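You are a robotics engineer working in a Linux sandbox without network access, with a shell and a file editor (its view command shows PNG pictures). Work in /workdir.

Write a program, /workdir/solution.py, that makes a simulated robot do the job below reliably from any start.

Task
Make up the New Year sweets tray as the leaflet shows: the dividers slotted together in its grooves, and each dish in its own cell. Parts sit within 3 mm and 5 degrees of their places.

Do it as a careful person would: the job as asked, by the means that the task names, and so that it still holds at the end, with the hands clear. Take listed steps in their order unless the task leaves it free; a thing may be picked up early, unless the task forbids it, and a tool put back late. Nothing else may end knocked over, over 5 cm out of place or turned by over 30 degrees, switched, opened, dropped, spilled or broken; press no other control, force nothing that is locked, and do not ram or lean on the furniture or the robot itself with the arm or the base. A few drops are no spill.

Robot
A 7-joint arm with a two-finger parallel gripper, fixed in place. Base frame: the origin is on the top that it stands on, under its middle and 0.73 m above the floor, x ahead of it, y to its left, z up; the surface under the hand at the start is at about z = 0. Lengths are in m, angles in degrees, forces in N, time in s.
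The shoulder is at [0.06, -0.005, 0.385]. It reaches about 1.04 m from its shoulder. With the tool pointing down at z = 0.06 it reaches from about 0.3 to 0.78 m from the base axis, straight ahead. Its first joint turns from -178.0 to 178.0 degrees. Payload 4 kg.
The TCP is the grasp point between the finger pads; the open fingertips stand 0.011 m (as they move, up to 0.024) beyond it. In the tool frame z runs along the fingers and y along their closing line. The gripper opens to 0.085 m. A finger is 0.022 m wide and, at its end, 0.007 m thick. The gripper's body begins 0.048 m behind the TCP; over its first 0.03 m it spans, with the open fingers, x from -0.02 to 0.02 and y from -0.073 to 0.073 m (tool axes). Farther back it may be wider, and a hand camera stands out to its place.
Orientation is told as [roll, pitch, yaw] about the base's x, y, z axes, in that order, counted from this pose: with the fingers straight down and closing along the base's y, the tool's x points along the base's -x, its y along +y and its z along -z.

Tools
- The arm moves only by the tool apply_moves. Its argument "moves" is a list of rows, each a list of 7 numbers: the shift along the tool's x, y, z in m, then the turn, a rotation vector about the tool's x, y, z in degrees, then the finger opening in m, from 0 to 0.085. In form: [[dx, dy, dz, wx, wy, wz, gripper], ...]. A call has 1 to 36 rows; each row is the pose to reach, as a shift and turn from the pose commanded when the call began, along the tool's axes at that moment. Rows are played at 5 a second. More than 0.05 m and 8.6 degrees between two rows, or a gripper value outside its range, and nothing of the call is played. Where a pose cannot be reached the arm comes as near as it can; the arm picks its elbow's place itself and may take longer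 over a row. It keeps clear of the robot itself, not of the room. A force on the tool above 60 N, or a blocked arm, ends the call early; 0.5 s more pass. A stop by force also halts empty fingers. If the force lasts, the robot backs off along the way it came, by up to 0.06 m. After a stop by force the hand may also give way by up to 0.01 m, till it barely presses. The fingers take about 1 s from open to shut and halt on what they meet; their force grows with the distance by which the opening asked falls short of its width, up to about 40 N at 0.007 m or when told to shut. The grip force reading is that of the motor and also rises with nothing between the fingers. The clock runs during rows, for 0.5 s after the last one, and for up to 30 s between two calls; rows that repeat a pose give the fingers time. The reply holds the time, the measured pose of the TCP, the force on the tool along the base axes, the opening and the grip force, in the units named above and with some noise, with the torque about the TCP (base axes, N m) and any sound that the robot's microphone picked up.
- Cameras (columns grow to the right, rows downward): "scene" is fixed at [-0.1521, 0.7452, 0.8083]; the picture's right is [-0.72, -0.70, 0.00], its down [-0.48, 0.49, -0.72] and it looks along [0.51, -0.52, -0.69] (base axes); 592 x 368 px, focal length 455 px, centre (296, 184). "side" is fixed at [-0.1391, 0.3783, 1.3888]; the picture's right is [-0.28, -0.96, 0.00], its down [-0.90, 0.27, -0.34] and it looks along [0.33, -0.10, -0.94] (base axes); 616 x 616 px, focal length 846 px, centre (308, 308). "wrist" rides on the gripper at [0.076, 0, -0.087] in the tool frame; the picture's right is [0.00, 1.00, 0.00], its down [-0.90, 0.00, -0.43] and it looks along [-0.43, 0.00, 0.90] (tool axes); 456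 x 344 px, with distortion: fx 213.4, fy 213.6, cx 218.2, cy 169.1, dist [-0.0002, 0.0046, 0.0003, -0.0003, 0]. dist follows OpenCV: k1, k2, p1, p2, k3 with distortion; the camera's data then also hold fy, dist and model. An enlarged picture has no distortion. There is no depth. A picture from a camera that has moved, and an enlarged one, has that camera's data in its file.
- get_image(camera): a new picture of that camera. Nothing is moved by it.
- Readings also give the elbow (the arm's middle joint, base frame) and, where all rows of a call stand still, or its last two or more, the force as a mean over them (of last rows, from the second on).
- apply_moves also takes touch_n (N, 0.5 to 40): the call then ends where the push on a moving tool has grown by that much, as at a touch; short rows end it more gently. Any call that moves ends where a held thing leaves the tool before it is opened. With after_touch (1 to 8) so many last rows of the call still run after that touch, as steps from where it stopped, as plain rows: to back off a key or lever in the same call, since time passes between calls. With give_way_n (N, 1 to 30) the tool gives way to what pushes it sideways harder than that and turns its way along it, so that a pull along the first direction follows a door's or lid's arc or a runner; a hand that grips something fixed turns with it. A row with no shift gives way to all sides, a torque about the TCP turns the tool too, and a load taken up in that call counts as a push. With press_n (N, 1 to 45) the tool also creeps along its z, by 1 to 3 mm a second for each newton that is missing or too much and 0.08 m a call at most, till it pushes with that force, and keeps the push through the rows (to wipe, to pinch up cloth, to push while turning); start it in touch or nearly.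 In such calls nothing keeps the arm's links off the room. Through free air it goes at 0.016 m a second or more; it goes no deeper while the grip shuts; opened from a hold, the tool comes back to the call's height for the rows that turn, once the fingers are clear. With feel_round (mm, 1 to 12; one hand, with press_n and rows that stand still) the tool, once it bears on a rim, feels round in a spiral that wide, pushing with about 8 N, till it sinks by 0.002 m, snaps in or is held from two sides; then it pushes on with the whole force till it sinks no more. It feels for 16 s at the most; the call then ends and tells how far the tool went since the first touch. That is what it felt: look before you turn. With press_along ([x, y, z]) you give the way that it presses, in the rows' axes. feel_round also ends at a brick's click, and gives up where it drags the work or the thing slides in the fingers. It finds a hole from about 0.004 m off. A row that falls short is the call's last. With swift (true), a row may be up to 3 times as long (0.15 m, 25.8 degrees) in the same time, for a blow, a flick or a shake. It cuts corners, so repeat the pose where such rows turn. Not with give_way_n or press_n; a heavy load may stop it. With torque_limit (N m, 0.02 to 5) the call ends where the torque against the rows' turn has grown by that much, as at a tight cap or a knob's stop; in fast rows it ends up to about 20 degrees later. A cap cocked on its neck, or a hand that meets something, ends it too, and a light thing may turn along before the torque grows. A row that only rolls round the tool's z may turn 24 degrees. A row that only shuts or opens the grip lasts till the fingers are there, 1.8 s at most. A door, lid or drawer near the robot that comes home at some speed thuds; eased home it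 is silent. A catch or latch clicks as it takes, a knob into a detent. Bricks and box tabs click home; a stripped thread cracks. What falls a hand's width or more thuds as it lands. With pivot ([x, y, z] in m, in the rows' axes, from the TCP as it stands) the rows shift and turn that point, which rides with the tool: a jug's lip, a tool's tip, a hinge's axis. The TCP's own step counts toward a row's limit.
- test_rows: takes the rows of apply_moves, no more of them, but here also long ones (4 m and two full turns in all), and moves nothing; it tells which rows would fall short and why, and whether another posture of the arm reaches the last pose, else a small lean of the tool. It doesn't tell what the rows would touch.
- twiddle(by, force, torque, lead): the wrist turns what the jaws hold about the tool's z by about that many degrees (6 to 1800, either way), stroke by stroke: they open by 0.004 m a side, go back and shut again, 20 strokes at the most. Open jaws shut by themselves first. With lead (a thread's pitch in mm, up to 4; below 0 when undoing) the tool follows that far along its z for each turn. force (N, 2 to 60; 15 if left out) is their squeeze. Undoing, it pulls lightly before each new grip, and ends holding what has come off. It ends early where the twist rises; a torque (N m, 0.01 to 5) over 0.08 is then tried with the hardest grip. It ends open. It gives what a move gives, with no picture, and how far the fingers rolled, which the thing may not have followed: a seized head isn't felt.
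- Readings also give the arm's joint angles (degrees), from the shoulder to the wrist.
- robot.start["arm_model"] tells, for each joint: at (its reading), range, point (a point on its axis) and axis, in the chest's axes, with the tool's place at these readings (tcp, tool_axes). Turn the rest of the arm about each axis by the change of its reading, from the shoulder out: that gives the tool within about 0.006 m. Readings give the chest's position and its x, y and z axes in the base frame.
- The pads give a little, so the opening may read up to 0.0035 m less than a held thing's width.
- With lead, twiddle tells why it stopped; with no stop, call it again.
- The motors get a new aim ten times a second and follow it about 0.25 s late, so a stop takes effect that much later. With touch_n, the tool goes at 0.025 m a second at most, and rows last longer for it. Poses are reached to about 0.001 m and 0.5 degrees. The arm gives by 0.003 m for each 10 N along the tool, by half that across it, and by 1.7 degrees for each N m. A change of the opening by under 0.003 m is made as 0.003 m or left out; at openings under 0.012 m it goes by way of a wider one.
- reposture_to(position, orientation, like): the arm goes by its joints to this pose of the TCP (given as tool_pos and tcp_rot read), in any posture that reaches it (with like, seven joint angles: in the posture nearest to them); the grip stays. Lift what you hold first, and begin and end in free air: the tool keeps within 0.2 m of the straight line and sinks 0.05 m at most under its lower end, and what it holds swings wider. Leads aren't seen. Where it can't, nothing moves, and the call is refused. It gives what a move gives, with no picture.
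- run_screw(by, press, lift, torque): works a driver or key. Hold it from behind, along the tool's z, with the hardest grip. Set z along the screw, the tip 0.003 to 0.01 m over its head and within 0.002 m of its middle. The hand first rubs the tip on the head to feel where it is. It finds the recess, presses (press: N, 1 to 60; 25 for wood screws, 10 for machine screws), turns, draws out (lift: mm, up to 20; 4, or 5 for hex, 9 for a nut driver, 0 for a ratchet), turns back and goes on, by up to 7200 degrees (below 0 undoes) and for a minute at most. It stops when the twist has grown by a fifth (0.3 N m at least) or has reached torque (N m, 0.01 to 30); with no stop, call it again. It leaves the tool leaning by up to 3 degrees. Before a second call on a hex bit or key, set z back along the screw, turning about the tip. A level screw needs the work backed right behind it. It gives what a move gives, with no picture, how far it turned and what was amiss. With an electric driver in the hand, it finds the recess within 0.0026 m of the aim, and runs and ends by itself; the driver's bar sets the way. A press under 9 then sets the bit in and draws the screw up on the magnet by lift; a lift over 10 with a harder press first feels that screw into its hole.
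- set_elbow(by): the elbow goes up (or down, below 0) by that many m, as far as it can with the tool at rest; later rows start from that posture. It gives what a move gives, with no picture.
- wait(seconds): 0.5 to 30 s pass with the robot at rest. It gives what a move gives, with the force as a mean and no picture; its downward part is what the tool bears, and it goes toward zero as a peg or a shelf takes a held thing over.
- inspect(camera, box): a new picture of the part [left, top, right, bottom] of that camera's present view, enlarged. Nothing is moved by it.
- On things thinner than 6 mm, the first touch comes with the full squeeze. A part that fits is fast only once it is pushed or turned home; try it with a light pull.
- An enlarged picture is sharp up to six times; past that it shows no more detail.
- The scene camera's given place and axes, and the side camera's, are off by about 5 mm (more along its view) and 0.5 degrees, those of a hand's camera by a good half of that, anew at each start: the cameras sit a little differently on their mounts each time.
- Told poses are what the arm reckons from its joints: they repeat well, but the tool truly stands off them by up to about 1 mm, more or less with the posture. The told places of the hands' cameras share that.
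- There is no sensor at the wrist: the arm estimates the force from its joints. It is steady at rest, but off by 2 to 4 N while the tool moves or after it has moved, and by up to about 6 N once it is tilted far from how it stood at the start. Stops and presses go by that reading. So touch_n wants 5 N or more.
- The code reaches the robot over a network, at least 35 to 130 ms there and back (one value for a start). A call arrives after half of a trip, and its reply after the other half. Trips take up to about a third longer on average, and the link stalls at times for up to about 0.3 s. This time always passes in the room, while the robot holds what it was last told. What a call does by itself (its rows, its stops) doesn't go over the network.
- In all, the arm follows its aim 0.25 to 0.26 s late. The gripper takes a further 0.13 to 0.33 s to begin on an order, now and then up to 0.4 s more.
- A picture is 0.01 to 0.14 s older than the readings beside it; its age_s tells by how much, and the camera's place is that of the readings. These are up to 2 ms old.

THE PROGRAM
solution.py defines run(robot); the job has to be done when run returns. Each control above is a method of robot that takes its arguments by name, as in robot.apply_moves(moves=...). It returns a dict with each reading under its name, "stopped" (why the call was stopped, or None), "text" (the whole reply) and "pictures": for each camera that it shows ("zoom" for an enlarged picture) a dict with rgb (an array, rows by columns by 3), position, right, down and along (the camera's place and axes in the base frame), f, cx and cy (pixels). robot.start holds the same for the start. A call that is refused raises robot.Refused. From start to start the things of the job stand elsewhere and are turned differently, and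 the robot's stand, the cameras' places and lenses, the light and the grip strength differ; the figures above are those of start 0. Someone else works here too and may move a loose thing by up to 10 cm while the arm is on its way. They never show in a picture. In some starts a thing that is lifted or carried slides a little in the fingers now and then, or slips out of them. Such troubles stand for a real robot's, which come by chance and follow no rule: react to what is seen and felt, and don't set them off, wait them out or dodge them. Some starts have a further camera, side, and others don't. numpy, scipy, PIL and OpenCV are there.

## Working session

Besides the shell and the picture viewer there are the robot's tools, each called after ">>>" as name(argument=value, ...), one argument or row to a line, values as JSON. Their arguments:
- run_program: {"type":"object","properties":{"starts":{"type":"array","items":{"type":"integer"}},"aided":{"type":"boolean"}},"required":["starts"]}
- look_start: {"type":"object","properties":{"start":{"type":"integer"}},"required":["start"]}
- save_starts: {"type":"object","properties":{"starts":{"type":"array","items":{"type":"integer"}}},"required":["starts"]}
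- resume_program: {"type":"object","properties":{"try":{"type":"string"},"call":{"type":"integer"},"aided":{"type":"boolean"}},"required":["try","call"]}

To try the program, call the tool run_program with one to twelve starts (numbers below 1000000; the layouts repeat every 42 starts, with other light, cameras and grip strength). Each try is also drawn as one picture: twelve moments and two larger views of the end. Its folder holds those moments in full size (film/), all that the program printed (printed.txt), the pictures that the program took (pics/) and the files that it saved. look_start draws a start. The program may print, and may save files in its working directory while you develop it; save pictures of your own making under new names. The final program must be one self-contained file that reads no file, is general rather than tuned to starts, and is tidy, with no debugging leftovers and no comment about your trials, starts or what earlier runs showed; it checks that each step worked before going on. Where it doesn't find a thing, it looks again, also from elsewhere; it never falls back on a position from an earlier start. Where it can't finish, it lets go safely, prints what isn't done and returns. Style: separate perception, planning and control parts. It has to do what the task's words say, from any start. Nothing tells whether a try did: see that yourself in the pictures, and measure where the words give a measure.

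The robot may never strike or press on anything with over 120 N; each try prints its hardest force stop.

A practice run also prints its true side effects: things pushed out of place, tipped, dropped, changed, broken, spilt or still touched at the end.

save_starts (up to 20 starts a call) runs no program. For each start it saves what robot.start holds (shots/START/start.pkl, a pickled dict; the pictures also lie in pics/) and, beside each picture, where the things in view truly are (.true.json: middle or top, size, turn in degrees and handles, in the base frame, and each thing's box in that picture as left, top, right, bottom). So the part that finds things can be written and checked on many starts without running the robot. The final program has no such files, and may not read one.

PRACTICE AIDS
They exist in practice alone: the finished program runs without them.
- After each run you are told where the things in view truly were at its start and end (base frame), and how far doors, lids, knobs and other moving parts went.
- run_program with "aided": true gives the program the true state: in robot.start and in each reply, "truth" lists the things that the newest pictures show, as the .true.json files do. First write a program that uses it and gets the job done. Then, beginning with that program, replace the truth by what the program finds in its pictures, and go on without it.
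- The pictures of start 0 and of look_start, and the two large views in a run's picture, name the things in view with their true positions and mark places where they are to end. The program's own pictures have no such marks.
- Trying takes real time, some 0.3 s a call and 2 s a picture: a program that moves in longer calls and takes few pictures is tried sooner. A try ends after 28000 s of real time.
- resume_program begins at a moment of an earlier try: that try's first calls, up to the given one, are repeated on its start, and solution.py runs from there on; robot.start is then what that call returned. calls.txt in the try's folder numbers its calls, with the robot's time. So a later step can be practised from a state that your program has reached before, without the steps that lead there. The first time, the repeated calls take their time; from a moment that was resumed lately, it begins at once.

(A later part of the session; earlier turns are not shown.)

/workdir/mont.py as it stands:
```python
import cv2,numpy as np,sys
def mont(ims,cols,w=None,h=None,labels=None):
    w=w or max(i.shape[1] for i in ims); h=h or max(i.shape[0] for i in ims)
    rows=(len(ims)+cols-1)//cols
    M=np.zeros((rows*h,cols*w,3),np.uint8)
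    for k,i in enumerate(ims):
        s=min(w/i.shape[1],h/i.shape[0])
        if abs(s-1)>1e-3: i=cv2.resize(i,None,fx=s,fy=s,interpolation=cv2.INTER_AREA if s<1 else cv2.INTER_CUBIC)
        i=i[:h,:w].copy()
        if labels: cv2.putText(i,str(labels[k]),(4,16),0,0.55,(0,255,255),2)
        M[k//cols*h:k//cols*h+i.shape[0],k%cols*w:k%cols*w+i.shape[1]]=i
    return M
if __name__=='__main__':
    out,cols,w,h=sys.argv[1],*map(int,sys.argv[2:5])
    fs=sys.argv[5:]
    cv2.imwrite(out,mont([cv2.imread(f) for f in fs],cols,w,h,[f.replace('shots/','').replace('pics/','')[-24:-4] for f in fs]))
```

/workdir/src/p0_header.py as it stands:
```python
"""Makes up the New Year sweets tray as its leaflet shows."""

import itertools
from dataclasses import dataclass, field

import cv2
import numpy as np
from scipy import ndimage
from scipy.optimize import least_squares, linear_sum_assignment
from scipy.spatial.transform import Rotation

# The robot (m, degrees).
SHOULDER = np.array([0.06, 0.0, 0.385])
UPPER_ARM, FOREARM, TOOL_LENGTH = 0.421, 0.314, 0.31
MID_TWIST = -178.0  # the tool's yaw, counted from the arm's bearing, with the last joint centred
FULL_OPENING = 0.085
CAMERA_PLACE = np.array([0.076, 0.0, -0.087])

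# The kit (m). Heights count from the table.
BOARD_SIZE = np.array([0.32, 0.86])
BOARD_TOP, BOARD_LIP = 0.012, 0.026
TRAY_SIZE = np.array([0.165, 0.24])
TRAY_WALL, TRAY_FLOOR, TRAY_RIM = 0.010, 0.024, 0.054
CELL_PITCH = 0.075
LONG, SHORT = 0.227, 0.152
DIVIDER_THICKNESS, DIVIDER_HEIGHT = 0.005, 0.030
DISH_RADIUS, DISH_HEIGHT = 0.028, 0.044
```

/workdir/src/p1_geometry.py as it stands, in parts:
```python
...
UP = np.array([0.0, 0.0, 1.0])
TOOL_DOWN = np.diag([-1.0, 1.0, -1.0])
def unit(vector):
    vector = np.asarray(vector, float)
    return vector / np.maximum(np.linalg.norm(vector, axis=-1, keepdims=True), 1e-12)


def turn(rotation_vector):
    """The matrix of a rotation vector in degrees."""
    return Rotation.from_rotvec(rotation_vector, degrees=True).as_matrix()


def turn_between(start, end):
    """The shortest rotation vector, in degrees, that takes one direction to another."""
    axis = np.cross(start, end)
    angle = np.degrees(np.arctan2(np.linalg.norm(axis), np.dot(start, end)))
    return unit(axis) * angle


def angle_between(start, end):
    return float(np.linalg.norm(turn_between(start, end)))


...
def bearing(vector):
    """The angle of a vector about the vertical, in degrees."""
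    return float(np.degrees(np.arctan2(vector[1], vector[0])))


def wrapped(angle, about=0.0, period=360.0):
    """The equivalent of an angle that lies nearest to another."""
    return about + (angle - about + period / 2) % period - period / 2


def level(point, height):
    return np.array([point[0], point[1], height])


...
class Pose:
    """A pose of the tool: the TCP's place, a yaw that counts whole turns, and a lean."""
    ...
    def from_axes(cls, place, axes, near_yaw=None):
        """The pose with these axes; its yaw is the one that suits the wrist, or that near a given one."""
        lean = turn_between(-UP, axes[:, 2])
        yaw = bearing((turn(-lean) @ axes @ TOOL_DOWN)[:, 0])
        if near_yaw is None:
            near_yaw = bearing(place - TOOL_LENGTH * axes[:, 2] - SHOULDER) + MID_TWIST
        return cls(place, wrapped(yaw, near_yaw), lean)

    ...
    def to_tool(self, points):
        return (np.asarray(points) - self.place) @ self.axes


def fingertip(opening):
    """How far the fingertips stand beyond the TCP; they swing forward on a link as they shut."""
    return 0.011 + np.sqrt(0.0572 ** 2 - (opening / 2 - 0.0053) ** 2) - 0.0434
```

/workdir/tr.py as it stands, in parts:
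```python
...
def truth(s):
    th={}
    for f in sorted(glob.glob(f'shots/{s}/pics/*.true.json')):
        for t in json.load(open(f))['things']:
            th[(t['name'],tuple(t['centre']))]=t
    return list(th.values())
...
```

```bash
cd /workdir; cat >> src/p1_geometry.py <<'E'
@dataclass
class Body:
    """A rigid thing: its middle, its own axes as columns, and its extent along them."""
    centre: np.ndarray
    axes: np.ndarray
    size: np.ndarray

    @classmethod
    def standing(cls, centre, yaw, size):
        return cls(np.array(centre, float), turn(UP * yaw), np.array(size, float))

    @property
    def yaw(self):
        return bearing(self.axes[:, 0])

    @property
    def up(self):
        return self.axes[:, 2]

    @property
    def tilt(self):
        return angle_between(self.up, UP)

    def to_base(self, points):
        return self.centre + np.asarray(points) @ self.axes.T

    def to_own(self, points):
        return (np.asarray(points) - self.centre) @ self.axes

    def moved(self, shift, rotation=np.eye(3)):
        """The body shifted, and turned about its middle, along the base's axes."""
        return Body(self.centre + shift, rotation @ self.axes, self.size)

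    def carried(self, start, end):
        """Where the body goes when the tool that holds it moves from one pose to another."""
        return Body(end.to_base(start.to_tool(self.centre)), end.axes @ start.axes.T @ self.axes, self.size)

    def box_distance(self, points):
        beyond = np.abs(self.to_own(points)) - self.size / 2
        return np.linalg.norm(np.maximum(beyond, 0), axis=-1) + np.minimum(beyond.max(axis=-1), 0)

    def cylinder_distance(self, points):
        own = self.to_own(points)
        beyond = np.stack([np.hypot(own[..., 0], own[..., 1]), np.abs(own[..., 2])], axis=-1) - self.size[1:] / 2
        return np.linalg.norm(np.maximum(beyond, 0), axis=-1) + np.minimum(beyond.max(axis=-1), 0)


def dish_at(centre, up=UP):
    """A dish with its mouth facing along up."""
    return Body(np.array(centre, float), turn(turn_between(UP, unit(up))),
                np.array([2 * DISH_RADIUS, 2 * DISH_RADIUS, DISH_HEIGHT]))


def circle(radius, height, count=48):
    angles = np.arange(count) * 2 * np.pi / count
    return np.stack([radius * np.cos(angles), radius * np.sin(angles), np.full(count, height)], axis=1)


def hand_parts(opening):
    """The gripper as tapered blocks in the tool frame, each an array of 2 x 2 x 2 corners."""
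    half, tip = opening / 2, fingertip(opening)

    def block(half_width, front, back):
        return np.array([[[(x, y, z) for x in (-half_width, half_width)] for y in (inner, outer)]
                         for inner, outer, z in (front, back)])

    finger = [block(0.011, (half, half + 0.007, tip), (half, half + 0.007, tip - 0.038)),
              block(0.008, (half, half + 0.0135, tip - 0.005), (half, half + 0.0145, tip - 0.040)),
              block(0.0195, (half, half + 0.016, tip - 0.037), (0.004, 0.024, -0.075)),
              block(0.014, (half + 0.01, half + 0.034, tip - 0.043), (0.02, 0.073, -0.075))]
    palm = block(0.02, (-0.02, 0.02, -0.048), (-0.045, 0.045, -0.078))
    return finger + [part * [1, -1, 1] for part in finger] + [palm]


E
cat > src/p2a_camera.py <<'E'
# ----------------------------------------------------------------------------
# Perception: pictures, colours and outlines
# ----------------------------------------------------------------------------

WOOD_CHROMA = np.array([0.08, -0.28])

# Hue (degrees), its tolerance, and the band of saturation, in the chroma plane of View.tones.
PAINTS = {
    "wood": (-74, 16, 0.17, 0.44),
    "red": (-4, 15, 0.40, 3.0),
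    "orange": (-58, 12, 0.50, 3.0),
    "yellow": (-77, 13, 0.46, 3.0),
    "green": (-122, 26, 0.20, 3.0),
    "blue": (114, 30, 0.14, 3.0),
    "purple": (50, 25, 0.18, 3.0),
    "pink": (-2, 22, 0.17, 0.50),
    "cream": (-79, 18, 0.13, 0.70),
}
# Each dish, named by its colour, with the colour of its sweets.
SWEETS = {"yellow": "cream", "green": "white", "white": "red",
          "blue": "orange", "pink": "green", "purple": "cream"}


def ramp(value, middle, width):
    """A soft step from 0 to 1."""
    return np.clip(0.5 + (value - middle) / width, 0.0, 1.0)


def likeness(tones, colour):
    """How well tones match a named colour, from 0 to 1."""
    saturation, light = np.hypot(tones[..., 0], tones[..., 1]), tones[..., 2]
    if colour == "white":
        return ramp(saturation, 0.17, -0.08) * ramp(light, -0.42, 0.25)
    if colour == "black":
        return ramp(saturation, 0.2, -0.1) * ramp(light, -0.3, -0.4)
    hue, tolerance, least, most = PAINTS[colour]
    off_hue = np.abs(wrapped(np.degrees(np.arctan2(tones[..., 1], tones[..., 0])) - hue))
    return (ramp(off_hue, tolerance, -0.6 * tolerance)
            * ramp(saturation, least, 0.04 + 0.2 * least) * ramp(saturation, most, -0.12))


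def log_tones(rgb):
    """Two chroma values and a lightness for each colour; a tint of the light only shifts them."""
    logs = np.log(np.asarray(rgb, np.float32) + 8)
    return np.stack([logs[..., 0] - logs[..., 1], logs[..., 2] - logs[..., 1], logs.mean(axis=-1)], axis=-1)


def sample(image, pixels):
    """The image's values at places between its pixels."""
    if image.ndim == 3:
        return np.stack([sample(image[..., k], pixels) for k in range(image.shape[2])], axis=-1)
    return ndimage.map_coordinates(image, [pixels[..., 1], pixels[..., 0]], order=1, mode="nearest")


@dataclass
class Calibration:
    """What a camera is off by: its mount (a shift and a turn in its own axes) and the tones of grey."""
    mount: np.ndarray = field(default_factory=lambda: np.zeros(6))
    grey: np.ndarray = field(default_factory=lambda: np.array([0.03, -0.03, 5.0]))


class View:
    """A picture with its camera. For the wrist camera, hand is the tool's pose and opening."""

    def __init__(self, picture, calibration, hand=None):
        self.rgb = picture["rgb"].astype(np.float32)
        self.calibration = calibration
        self.hand = hand
        self.size = np.array(self.rgb.shape[1::-1])
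        self.focal = np.array([picture["f"], picture.get("fy", picture["f"])])
        self.centre = np.array([picture["cx"], picture["cy"]]) - 0.5
        self.told_place = np.array(picture["position"], float)
        left, _, right = np.linalg.svd(np.stack([picture[k] for k in ("right", "down", "along")], axis=1))
        self.told_axes = left @ right
        self.remount(calibration.mount)
        self.hidden = self._hand_mask()

    def remount(self, mount):
        self.place = self.told_place + self.told_axes @ mount[:3]
        self.axes = self.told_axes @ Rotation.from_rotvec(mount[3:]).as_matrix()

    def _hand_mask(self):
        mask = np.zeros(self.rgb.shape[:2], np.uint8)
        if self.hand:
            pose, opening = self.hand
            slack = 0.001 if self.calibration.mount.any() else 0.005
            for part in hand_parts(opening):
                corners = part.reshape(-1, 3)
                corners = corners + slack * np.sign(corners - corners.mean(axis=0))
                cv2.fillConvexPoly(mask, cv2.convexHull(self.project(pose.to_base(corners)).astype(np.int32)), 1)
        return mask > 0

    def project(self, points):
        local = (np.asarray(points) - self.place) @ self.axes
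        return self.centre + self.focal * local[..., :2] / np.maximum(local[..., 2:], 1e-3)

    def rays(self, pixels):
        flat = (np.asarray(pixels) - self.centre) / self.focal
        return unit(np.concatenate([flat, np.ones_like(flat[..., :1])], axis=-1) @ self.axes.T)

    def pixel_size(self, points):
        return np.maximum((points - self.place) @ self.axes[:, 2], 1e-3) / self.focal[0]

    def shows(self, pixels):
        """Whether pixels lie in the picture and clear of the hand."""
        index = np.clip(pixels, 0, self.size - 1).round().astype(int)
        inside = np.all((pixels >= 1) & (pixels <= self.size - 2), axis=-1)
        return inside & ~self.hidden[index[..., 1], index[..., 0]]

    def tones(self, rgb):
        return log_tones(rgb) - self.calibration.grey

    def colour_map(self, colour):
        return likeness(self.tones(cv2.GaussianBlur(self.rgb, (0, 0), 0.6)), colour).astype(np.float32)


def find_edges(view, points, ahead, span, colour):
    """Looks across an outline for where a body of this colour ends; the body lies left of the way ahead.

    Gives the edges' pixels, the outline's normals, and which places were in view and showed an edge.
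    """
    pixels, scale = view.project(points), view.pixel_size(points)
    along = unit(view.project(ahead) - pixels)
    normals = np.stack([-along[:, 1], along[:, 0]], axis=1)
    typical = float(np.median(scale))
    step = max(0.5, span / typical / 30)
    side = max(2, int(round(max(1.6, 0.0009 / typical, 1.5 * step) / step)))
    count = int(np.ceil(span / typical / step)) + side
    offsets = np.arange(-count, count + 1) * step
    lines = pixels[:, None] + offsets[:, None] * normals[:, None]
    spread = max(1.0, 0.0004 / typical)
    rgb = np.mean([sample(view.rgb, lines + k * spread * along[:, None]) for k in (-1, 0, 1)], axis=0)
    slope = ndimage.gaussian_filter1d(rgb, max(1.0, 0.9 / step), axis=1, order=1) / step
    strength = np.linalg.norm(slope, axis=-1)
    member = colour(view.tones(rgb)) if callable(colour) else likeness(view.tones(rgb), colour)
    clear = view.shows(lines)
    inner, middle, outer = slice(0, -2 * side), slice(side, -side), slice(2 * side, None)
    peak = (strength >= np.roll(strength, 1, axis=1)) & (strength > np.roll(strength, -1, axis=1))
    score = (np.sqrt(strength[:, middle]) * peak[:, middle] * clear[:, inner] * clear[:, outer]
             * np.maximum(member[:, inner] - 0.8 * member[:, outer], 0)
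             * (1 - 0.5 * (offsets[middle] / offsets[-1]) ** 2))
    rows, best = np.arange(len(points)), score.argmax(axis=1)
    before, top, after = (strength[rows, best + side + k] for k in (-1, 0, 1))
    fine = np.clip(0.5 * (after - before) / np.maximum(2 * top - before - after, 1e-6), -1, 1)
    edges = pixels + (offsets[best + side] + fine * step)[:, None] * normals
    in_view = clear[:, count - side] & clear[:, count + side]
    return edges, normals, in_view, in_view & (score[rows, best] > 0.4)


class Outline:
    """The edges that one view shows of a body, tied to the body's own points."""

    def __init__(self, view, body, contour, span, colour):
        own, ahead = contour(body, body.to_own(view.place))
        edges, normals, in_view, found = find_edges(view, body.to_base(own), body.to_base(ahead), span, colour)
        self.view, self.in_view = view, int(in_view.sum())
        self.own, self.edges, self.normals = own[found], edges[found], normals[found]

    def misses(self, body):
        """How far, in m, each edge lies off the body's outline."""
        points = body.to_base(self.own)
        return np.sum((self.edges - self.view.project(points)) * self.normals, axis=1) * self.view.pixel_size(points)


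def fit_body(views, body, contour, colour, freedom, spans, frame=np.eye(3)):
    """Fits a body to its outlines, searching less widely each time.

    freedom holds how far it may be shifted (m) and turned (degrees) along the frame's axes.
    Gives the body and the share of its visible outline that the pictures bear out.
    """
    freedom = np.asarray(freedom, float)
    free = np.flatnonzero(freedom)

    def placed(values):
        change = np.zeros(6)
        change[free] = values * freedom[free]
        return body.moved(frame @ change[:3], turn(frame @ change[3:]))

    def misses(values):
        fitted = placed(values)
        return np.concatenate([outline.misses(fitted) for outline in outlines])

    values = np.zeros(len(free))
    for span in spans:
        outlines = [Outline(view, placed(values), contour, span, colour) for view in views]
        noise = span / 5
        if sum(len(outline.own) for outline in outlines) < 8:
            return body, 0.0
        values = least_squares(lambda v: np.append(misses(v) / noise, 0.5 * v), values,
                               loss="cauchy", max_nfev=15).x
    tolerance = max(0.0004, 0.7 * max(view.pixel_size(body.centre) for view in views if view.size.any()))
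    agreed = np.sum(np.abs(misses(values)) < tolerance)
    return placed(values), float(agreed / max(sum(outline.in_view for outline in outlines), 20))


def straight_edges(corners, counts, inset):
    """Points along the sides of a polygon, and points a little ahead of them."""
    points, ahead = [], []
    for start, end, count in zip(corners, np.roll(corners, -1, axis=0), counts):
        length = np.linalg.norm(end - start)
        margin = min(inset, 0.3 * length)
        distances = np.linspace(margin, length - margin, count)[:, None]
        points.append(start + distances * (end - start) / length)
        ahead.append(start + (distances + 0.001) * (end - start) / length)
    return np.concatenate(points), np.concatenate(ahead)


def top_corners(size):
    return np.array([[1, -1, 1], [1, 1, 1], [-1, 1, 1], [-1, -1, 1]]) * np.asarray(size) / 2


def silhouette(points, eye, count):
    """Evenly spread points on the outline of a convex body as seen from the eye, and points ahead."""
    sight = turn(turn_between(UP, unit(points.mean(axis=0) - eye)))
    local = (points - eye) @ sight
    flat = local[:, :2] / local[:, 2:]
    ring = cv2.convexHull(flat.astype(np.float32), clockwise=True, returnPoints=False)[:, 0]
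    ring = np.append(ring, ring[0])
    length = np.append(0, np.cumsum(np.linalg.norm(np.diff(flat[ring], axis=0), axis=1)))
    stations = (np.arange(count) + 0.5) / count * length[-1]
    return [np.stack([np.interp(at, length, points[ring, k]) for k in range(3)], axis=1)
            for at in (stations, stations + 0.1 / count * length[-1])]


E
cat > src/p2b_things.py <<'E'
# ----------------------------------------------------------------------------
# Perception: the things of the job
# ----------------------------------------------------------------------------

class Plan:
    """The table within the arm's reach, seen from above on a grid."""

    STEP = 0.004
    GRID = np.stack(np.meshgrid(np.arange(0.0, 0.72, STEP), np.arange(-0.6, 1.0, STEP), indexing="ij"), axis=-1)

    @classmethod
    def points(cls, height):
        return np.dstack([cls.GRID, np.full(cls.GRID.shape[:2], height)])

    @classmethod
    def paint(cls, views, colour, height):
        """The colour's likeness at this height, mostly from the views that look down most steeply."""
        points = cls.points(height)
        total, weights = np.zeros((2,) + points.shape[:2], np.float32)
        for view in views:
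            pixels = view.project(points)
            weight = view.shows(pixels) * unit(view.place - points)[..., 2] ** 12
            total += weight * sample(view.colour_map(colour), pixels)
            weights += weight
        return total / np.maximum(weights, 1e-12)

    @classmethod
    def mean_over(cls, values, size, yaw, hole=(0.0, 0.0)):
        """The mean of the values over a turned rectangle, less a hole, about each place."""
        reach = int(np.hypot(*size) / 2 / cls.STEP) + 2
        offsets = np.stack(np.meshgrid(*[np.arange(-reach, reach + 1) * cls.STEP] * 2, indexing="ij"), axis=-1)
        own = np.abs(offsets @ turn(UP * yaw)[:2, :2])
        outer, inner = (ramp(own, np.array(s) / 2, -cls.STEP).prod(axis=-1) * any(s) for s in (size, hole))
        kernel = (outer - inner).astype(np.float32)
        return cv2.filter2D(values, -1, kernel / kernel.sum(), borderType=cv2.BORDER_CONSTANT)

    @classmethod
    def best(cls, score_at, yaws):
        """The highest score over all places and these yaws, with its place and yaw."""
        found = []
        for yaw in yaws:
            score = score_at(yaw)
            index = np.unravel_index(score.argmax(), score.shape)
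            found.append((float(score[index]), cls.GRID[index], float(yaw)))
        return max(found, key=lambda item: item[0])


def spot_tray(view):
    """The tray, roughly: a red floor in a dark frame."""
    red, black = (Plan.paint([view], colour, TRAY_RIM) for colour in ("red", "black"))
    inner = TRAY_SIZE - 2 * TRAY_WALL

    def score_at(yaw):
        return (Plan.mean_over(red, inner, yaw) - Plan.mean_over(red, TRAY_SIZE + 0.03, yaw, TRAY_SIZE)
                + 0.5 * Plan.mean_over(black, TRAY_SIZE, yaw, inner))

    score, place, yaw = Plan.best(score_at, np.arange(-90, 90, 5))
    if score < 0.6:
        return None
    height = TRAY_RIM - BOARD_TOP
    return Body.standing(level(place, TRAY_RIM - height / 2), yaw, np.append(TRAY_SIZE, height))


def tray_contour(tray, eye):
    """The outer edges of the rim that stand out against the board."""
    points, ahead = straight_edges(top_corners(tray.size), (40, 28, 40, 28), 0.006)
    outward = np.cross(unit(ahead - points), UP)
    free = np.sum((eye - points) * outward, axis=1) < -0.004
    return points[free], ahead[free]


def fit_tray(views, tray, spans=(0.004, 0.002)):
    return fit_body(views, tray, tray_contour, "black", (spans[0], spans[0], 0, 0, 0, 2), spans)


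def balance_colours(views, tray, calibration):
    """Takes the tones of grey from the wood round the tray."""
    ring = tray.to_base(straight_edges(top_corners(tray.size + 0.06), (40,) * 4, 0.0)[0])
    ring[:, 2] = BOARD_TOP
    tones = np.concatenate([log_tones(sample(view.rgb, view.project(ring)[view.shows(view.project(ring))]))
                            for view in views])
    calibration.grey = np.median(tones, axis=0) - np.append(WOOD_CHROMA, -0.1)


def calibrate(views, tray, calibration):
    """Finds the wrist camera's mount together with the tray, from views of it from several sides."""
    spread = np.array([0.003] * 3 + [0.005] * 3 + [0.02, 0.02, 3.0])

    def placed(values):
        change = values * spread
        for view in views:
            view.remount(change[:6])
        return tray.moved(np.append(change[6:8], 0), turn(UP * change[8]))

    def misses(values):
        fitted = placed(values)
        return np.concatenate([outline.misses(fitted) for outline in outlines])

    values = np.zeros(9)
    for span in (0.014, 0.006, 0.003, 0.002):
        outlines = [Outline(view, placed(values), tray_contour, span, "black") for view in views]
        values = least_squares(lambda v: np.append(misses(v) / (span / 8), 2 * v), values, loss="soft_l1").x
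    if np.sum(np.abs(misses(values)) < 0.0007) < 0.6 * max(sum(o.in_view for o in outlines), 200):
        return None
    calibration.mount = values[:6] * spread[:6]
    return placed(values)


def find_board(views, tray):
    """The board: pale wood on the dark table."""
    wood = Plan.paint(views, "wood", BOARD_TOP)

    def score_at(yaw):
        return (Plan.mean_over(wood, BOARD_SIZE, yaw, BOARD_SIZE - 0.05)
                - Plan.mean_over(wood, BOARD_SIZE + 0.05, yaw, BOARD_SIZE))

    score, place, yaw = Plan.best(score_at, tray.yaw + np.arange(-90, 90, 3))
    if score < 0.35:
        return None
    board = Body.standing(level(place, BOARD_TOP / 2), yaw, np.append(BOARD_SIZE, BOARD_TOP))
    return fit_body(views, board, lambda body, eye: straight_edges(top_corners(body.size), (60, 30, 60, 30), 0.01),
                    "wood", (0.01, 0.01, 0, 0, 0, 2), (0.012, 0.006))[0]


def spot_dividers(views, lengths, free):
    """For each length, a red strip that long where the plan is free, roughly; None where there is none."""
    red = Plan.paint(views, "red", BOARD_TOP + 0.02) * free
    found = []
    for length in lengths:
        def score_at(yaw):
            strip = Plan.mean_over(red, (length, 0.008), yaw)
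            return (strip - Plan.mean_over(red, (length + 0.06, 0.008), yaw, (length, 0.008)) * 0.5
                    - Plan.mean_over(red, (length, 0.07), yaw, (length, 0.045)))

        score, place, yaw = Plan.best(score_at, np.arange(-90, 90, 3))
        divider = Body.standing(level(place, BOARD_TOP + RACK_FLOOR + DIVIDER_HEIGHT / 2), yaw,
                                (length, DIVIDER_THICKNESS, DIVIDER_HEIGHT))
        found.append(divider if score > 0.3 else None)
        if score > 0.3:
            red = red * (divider.box_distance(Plan.points(divider.centre[2])) > 0.02).astype(np.float32)
    return found


def divider_contour(divider, eye):
    """The rim of a divider's top face."""
    return straight_edges(top_corners(divider.size), (6, 60, 6, 60), 0.002)


DISH_HULL = np.concatenate([circle(radius, height) for radius, height in DISH_PROFILE])


def dish_contour(dish, eye):
    """A dish's silhouette, and the lip's inner edge where it stands before the sweets."""
    points, ahead = silhouette(DISH_HULL, eye, 72)
    if unit(eye)[2] > np.cos(np.radians(35)):
        # Seen so steeply, the glossy wall mirrors the board.
        on_lip = points[:, 2] > DISH_HEIGHT / 2 - 1e-4
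        points, ahead = points[on_lip], ahead[on_lip]
    lip = circle(DISH_RADIUS - DISH_WALL, DISH_HEIGHT / 2)
    sight = unit(eye - lip)
    near = (np.sum(sight[:, :2] * lip[:, :2], axis=1) > -0.1 * DISH_RADIUS) & (sight[:, 2] > 0.25)
    return np.concatenate([points, lip[near]]), np.concatenate([ahead, (lip @ turn(UP))[near]])


def dish_patches():
    """Points on a dish with their normals and areas, and which of them are sweets."""
    top, half = DISH_HEIGHT / 2, DISH_RADIUS
    rings = [(half, z, 12, None, 2 * np.pi * half * 0.011) for z in (-0.016, -0.005, 0.006, 0.017)]
    rings += [(half - 0.001, top, 16, 1, 0.0006), (0.012, -top, 5, -1, 0.0009), (0.021, -top, 9, -1, 0.0011),
              (0.007, top - 0.003, 4, 1, 0.0005), (0.017, top - 0.003, 8, 1, 0.001)]
    points, normals, areas = [], [], []
    for radius, height, count, facing, area in rings:
        ring = circle(radius, height, count) @ turn(UP * height * 1000)
        points.append(ring)
        normals.append(unit(ring * [1, 1, 0]) if facing is None else np.tile(UP * facing, (count, 1)))
        areas.append(np.full(count, area / count))
    points = np.concatenate(points)
    return points, np.concatenate(normals), np.concatenate(areas), np.arange(len(points)) >= len(points) - 12


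def dish_scores(views, colour, centres, ups):
    """How well a dish's colours show in the views, for each place and each way that its mouth may face."""
    own, normals, areas, sweets = dish_patches()
    total, seen = np.zeros((2, len(ups), len(centres)))
    for view in views:
        maps = [view.colour_map(name) for name in (colour, SWEETS[colour])]
        for k, up in enumerate(ups):
            axes = dish_at(np.zeros(3), up).axes
            points = centres[k][:, None] + own @ axes.T
            pixels = view.project(points)
            facing = np.sum(unit(view.place - points) * (normals @ axes.T), axis=-1)
            weight = areas * np.maximum(facing - 0.1, 0) * view.shows(pixels)
            wall = sample(maps[0], pixels)
            match = np.where(sweets, np.maximum(0.6 * sample(maps[1], pixels), 0.3 * wall), wall)
            total[k] += np.sum(weight * match, axis=1)
            seen[k] += weight.sum(axis=1)
    return total / np.maximum(seen, 0.0015)


E
python3 - <<'E'
s=open('/workdir/src/p0_header.py').read()
s=s.replace("DISH_RADIUS, DISH_HEIGHT = 0.028, 0.044\n","RACK_FLOOR = 0.004\nDISH_RADIUS, DISH_HEIGHT, DISH_WALL = 0.028, 0.044, 0.002\nDISH_PROFILE = ((0.028, 0.022), (0.0273, -0.014), (0.022, -0.022))  # radius at height over the middle\n")
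open('/workdir/src/p0_header.py','w').write(s)
E
cat > lib.py <<'E'
import glob,pickle,time,sys
exec(''.join(open(f).read() for f in sorted(glob.glob('/workdir/src/p*.py'))))
from mont import mont
import tr
np.set_printoptions(precision=2,suppress=True,linewidth=200)
def hand_of(place,rot,w): return (Pose.from_axes(np.array(place),Rotation.from_euler('xyz',rot,degrees=True).as_matrix()@TOOL_DOWN),w)
def draw(view,items,scale=1):
    im=np.ascontiguousarray(view.rgb[...,::-1].astype(np.uint8)); im[view.hidden]=im[view.hidden]//2+np.uint8([60,0,0])
    if scale!=1: im=cv2.resize(im,None,fx=scale,fy=scale,interpolation=cv2.INTER_CUBIC)
    for pts,col in items:
        for q in pts: cv2.circle(im,tuple(int(v) for v in (q+.5)*scale),1,col,-1)
    return im
E
cat > t7.py <<'E'
exec(open('lib.py').read())
ims=[]
for s in tr.S:
    st=tr.start(s); y0=[t for t in tr.truth(s) if 'long' in t['name']][0]['centre'][1]; out=[]
    for n in ('scene','side'):
        t=spot_tray(View(st['pictures'][n],Calibration())); out.append(None if t is None else np.round((t.centre[:2]-[.313,y0])*1e3).tolist()+[t.yaw])
    if out[0] is None or max(map(abs,out[0]))>20: print(s,out)
for s in (0,2,7,23,33,35):
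    D=pickle.load(open(f'runs/007_start{s}/D.pkl','rb')); T=tr.truth(s); y0=[t for t in T if 'long' in t['name']][0]['centre'][1]
    cal=Calibration(); mk=lambda tags:[View(d,cal,hand_of(d['tool'],d['rot'],d['grip'])) for d in D if d['tag'] in tags]
    t0=time.time(); V=mk(['tray0','tray-90','tray-180','tray-270']); tray=spot_tray(V[0]); balance_colours(V,tray,cal); tray=calibrate(V,tray,cal)
    print(s,(tray.centre-[.313,y0,0])*1e3,'%.2f'%tray.yaw,cal.mount[:3]*1e3,np.degrees(cal.mount[3:]),cal.grey,'%.1fs'%(time.time()-t0))
    V=mk(['leaf0','right','left','left2','tray-180']); b=find_board(V,tray); print('  board',(b.centre-[.325,y0,0])*1e3,'%.2f'%b.yaw,'%.1fs'%(time.time()-t0))
    P=Plan.points(.012); free=((b.box_distance(P)<.002)&(tray.box_distance(P)>.015)).astype(np.float32)
    print('  div',[(((d.centre-[0,y0,0])*1e3).round().tolist(),round(d.yaw)) for d in spot_dividers(V,[LONG,SHORT,SHORT],free)],'%.1fs'%(time.time()-t0))
    if s in (7,23):
        v=V[3]; ims+=[draw(v,[])]+[cv2.cvtColor((v.colour_map(c)*255).astype(np.uint8),8) for c in ('wood','red','black','yellow','green','blue','purple','pink','white')]
cv2.imwrite('v/a.png',mont(ims,5,380,287,['','wood','red','black','yellow','green','blue','purple','pink','white']*2))
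E
python3 t7.py
```

```text
34 [[3.0, 27.0, 0.0], [-1.0, -5.0, 0.0]]
44 [[-5.0, 21.0, 0.0], [7.0, -7.0, 0.0]]
86 [[-21.0, -3.0, 0.0], [-1.0, 1.0, 0.0]]
0 [ 1.78 -0.13 33.  ] 0.12 [ 1.16 -0.17 -4.08] [-0.09 -0.04 -0.04] [ 0.12 -0.08  4.73] 0.7s
  board [ 1.18 -0.39  6.  ] -0.02 1.7s
  div [([444.0, 3.0, 31.0], -90), ([376.0, -281.0, 31.0], 0), ([372.0, -217.0, 31.0], 0)] 3.7s
2 [-0.98  0.42 33.  ] -0.01 [ 1.51  4.7  -2.01] [0.09 0.42 0.01] [0.02 0.02 5.09] 0.6s
  board [-0.67  0.19  6.  ] -0.03 1.7s
  div [([440.0, 5.0, 31.0], -90), ([372.0, -279.0, 31.0], 0), ([372.0, -219.0, 31.0], 0)] 3.8s
7 [ 1.65  0.51 33.  ] 0.29 [-1.53  0.06 -2.07] [-0.15 -0.03  0.01] [-0.01  0.02  4.96] 0.6s
  board [1.78 0.18 6.  ] 0.07 1.7s
  div [([444.0, 5.0, 31.0], -90), ([376.0, -279.0, 31.0], 0), ([372.0, -219.0, 31.0], 3)] 3.7s
23 [ 1.19 -0.07 33.  ] 0.10 [ 0.21 -0.89 -4.97] [0.27 0.41 0.09] [ 0.1  -0.03  4.84] 0.6s
  board [1.49 0.61 6.  ] -0.80 1.7s
  div [([444.0, 3.0, 31.0], -90), ([372.0, -281.0, 31.0], 0), ([372.0, -217.0, 31.0], 0)] 3.7s
33 [-0.23  0.7  33.  ] -0.11 [-0.82 -0.16  1.28] [-0.05 -0.16 -0.01] [ 0.07 -0.02  4.8 ] 0.6s
  board [-0.97  0.41  6.  ] -0.17 1.7s
  div [([444.0, 5.0, 31.0], -90), ([368.0, -279.0, 31.0], 0), ([372.0, -215.0, 31.0], -3)] 3.7s
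35 [ 1.31 -0.03 33.  ] 0.09 [0.63 2.69 3.91] [0.1  0.34 0.11] [ 0.07 -0.06  4.94] 0.6s
  board [ 1.11 -0.68  6.  ] -0.13 1.7s
  div [([444.0, 3.0, 31.0], -90), ([372.0, -281.0, 31.0], 0), ([372.0, -217.0, 31.0], 0)] 3.8s
```

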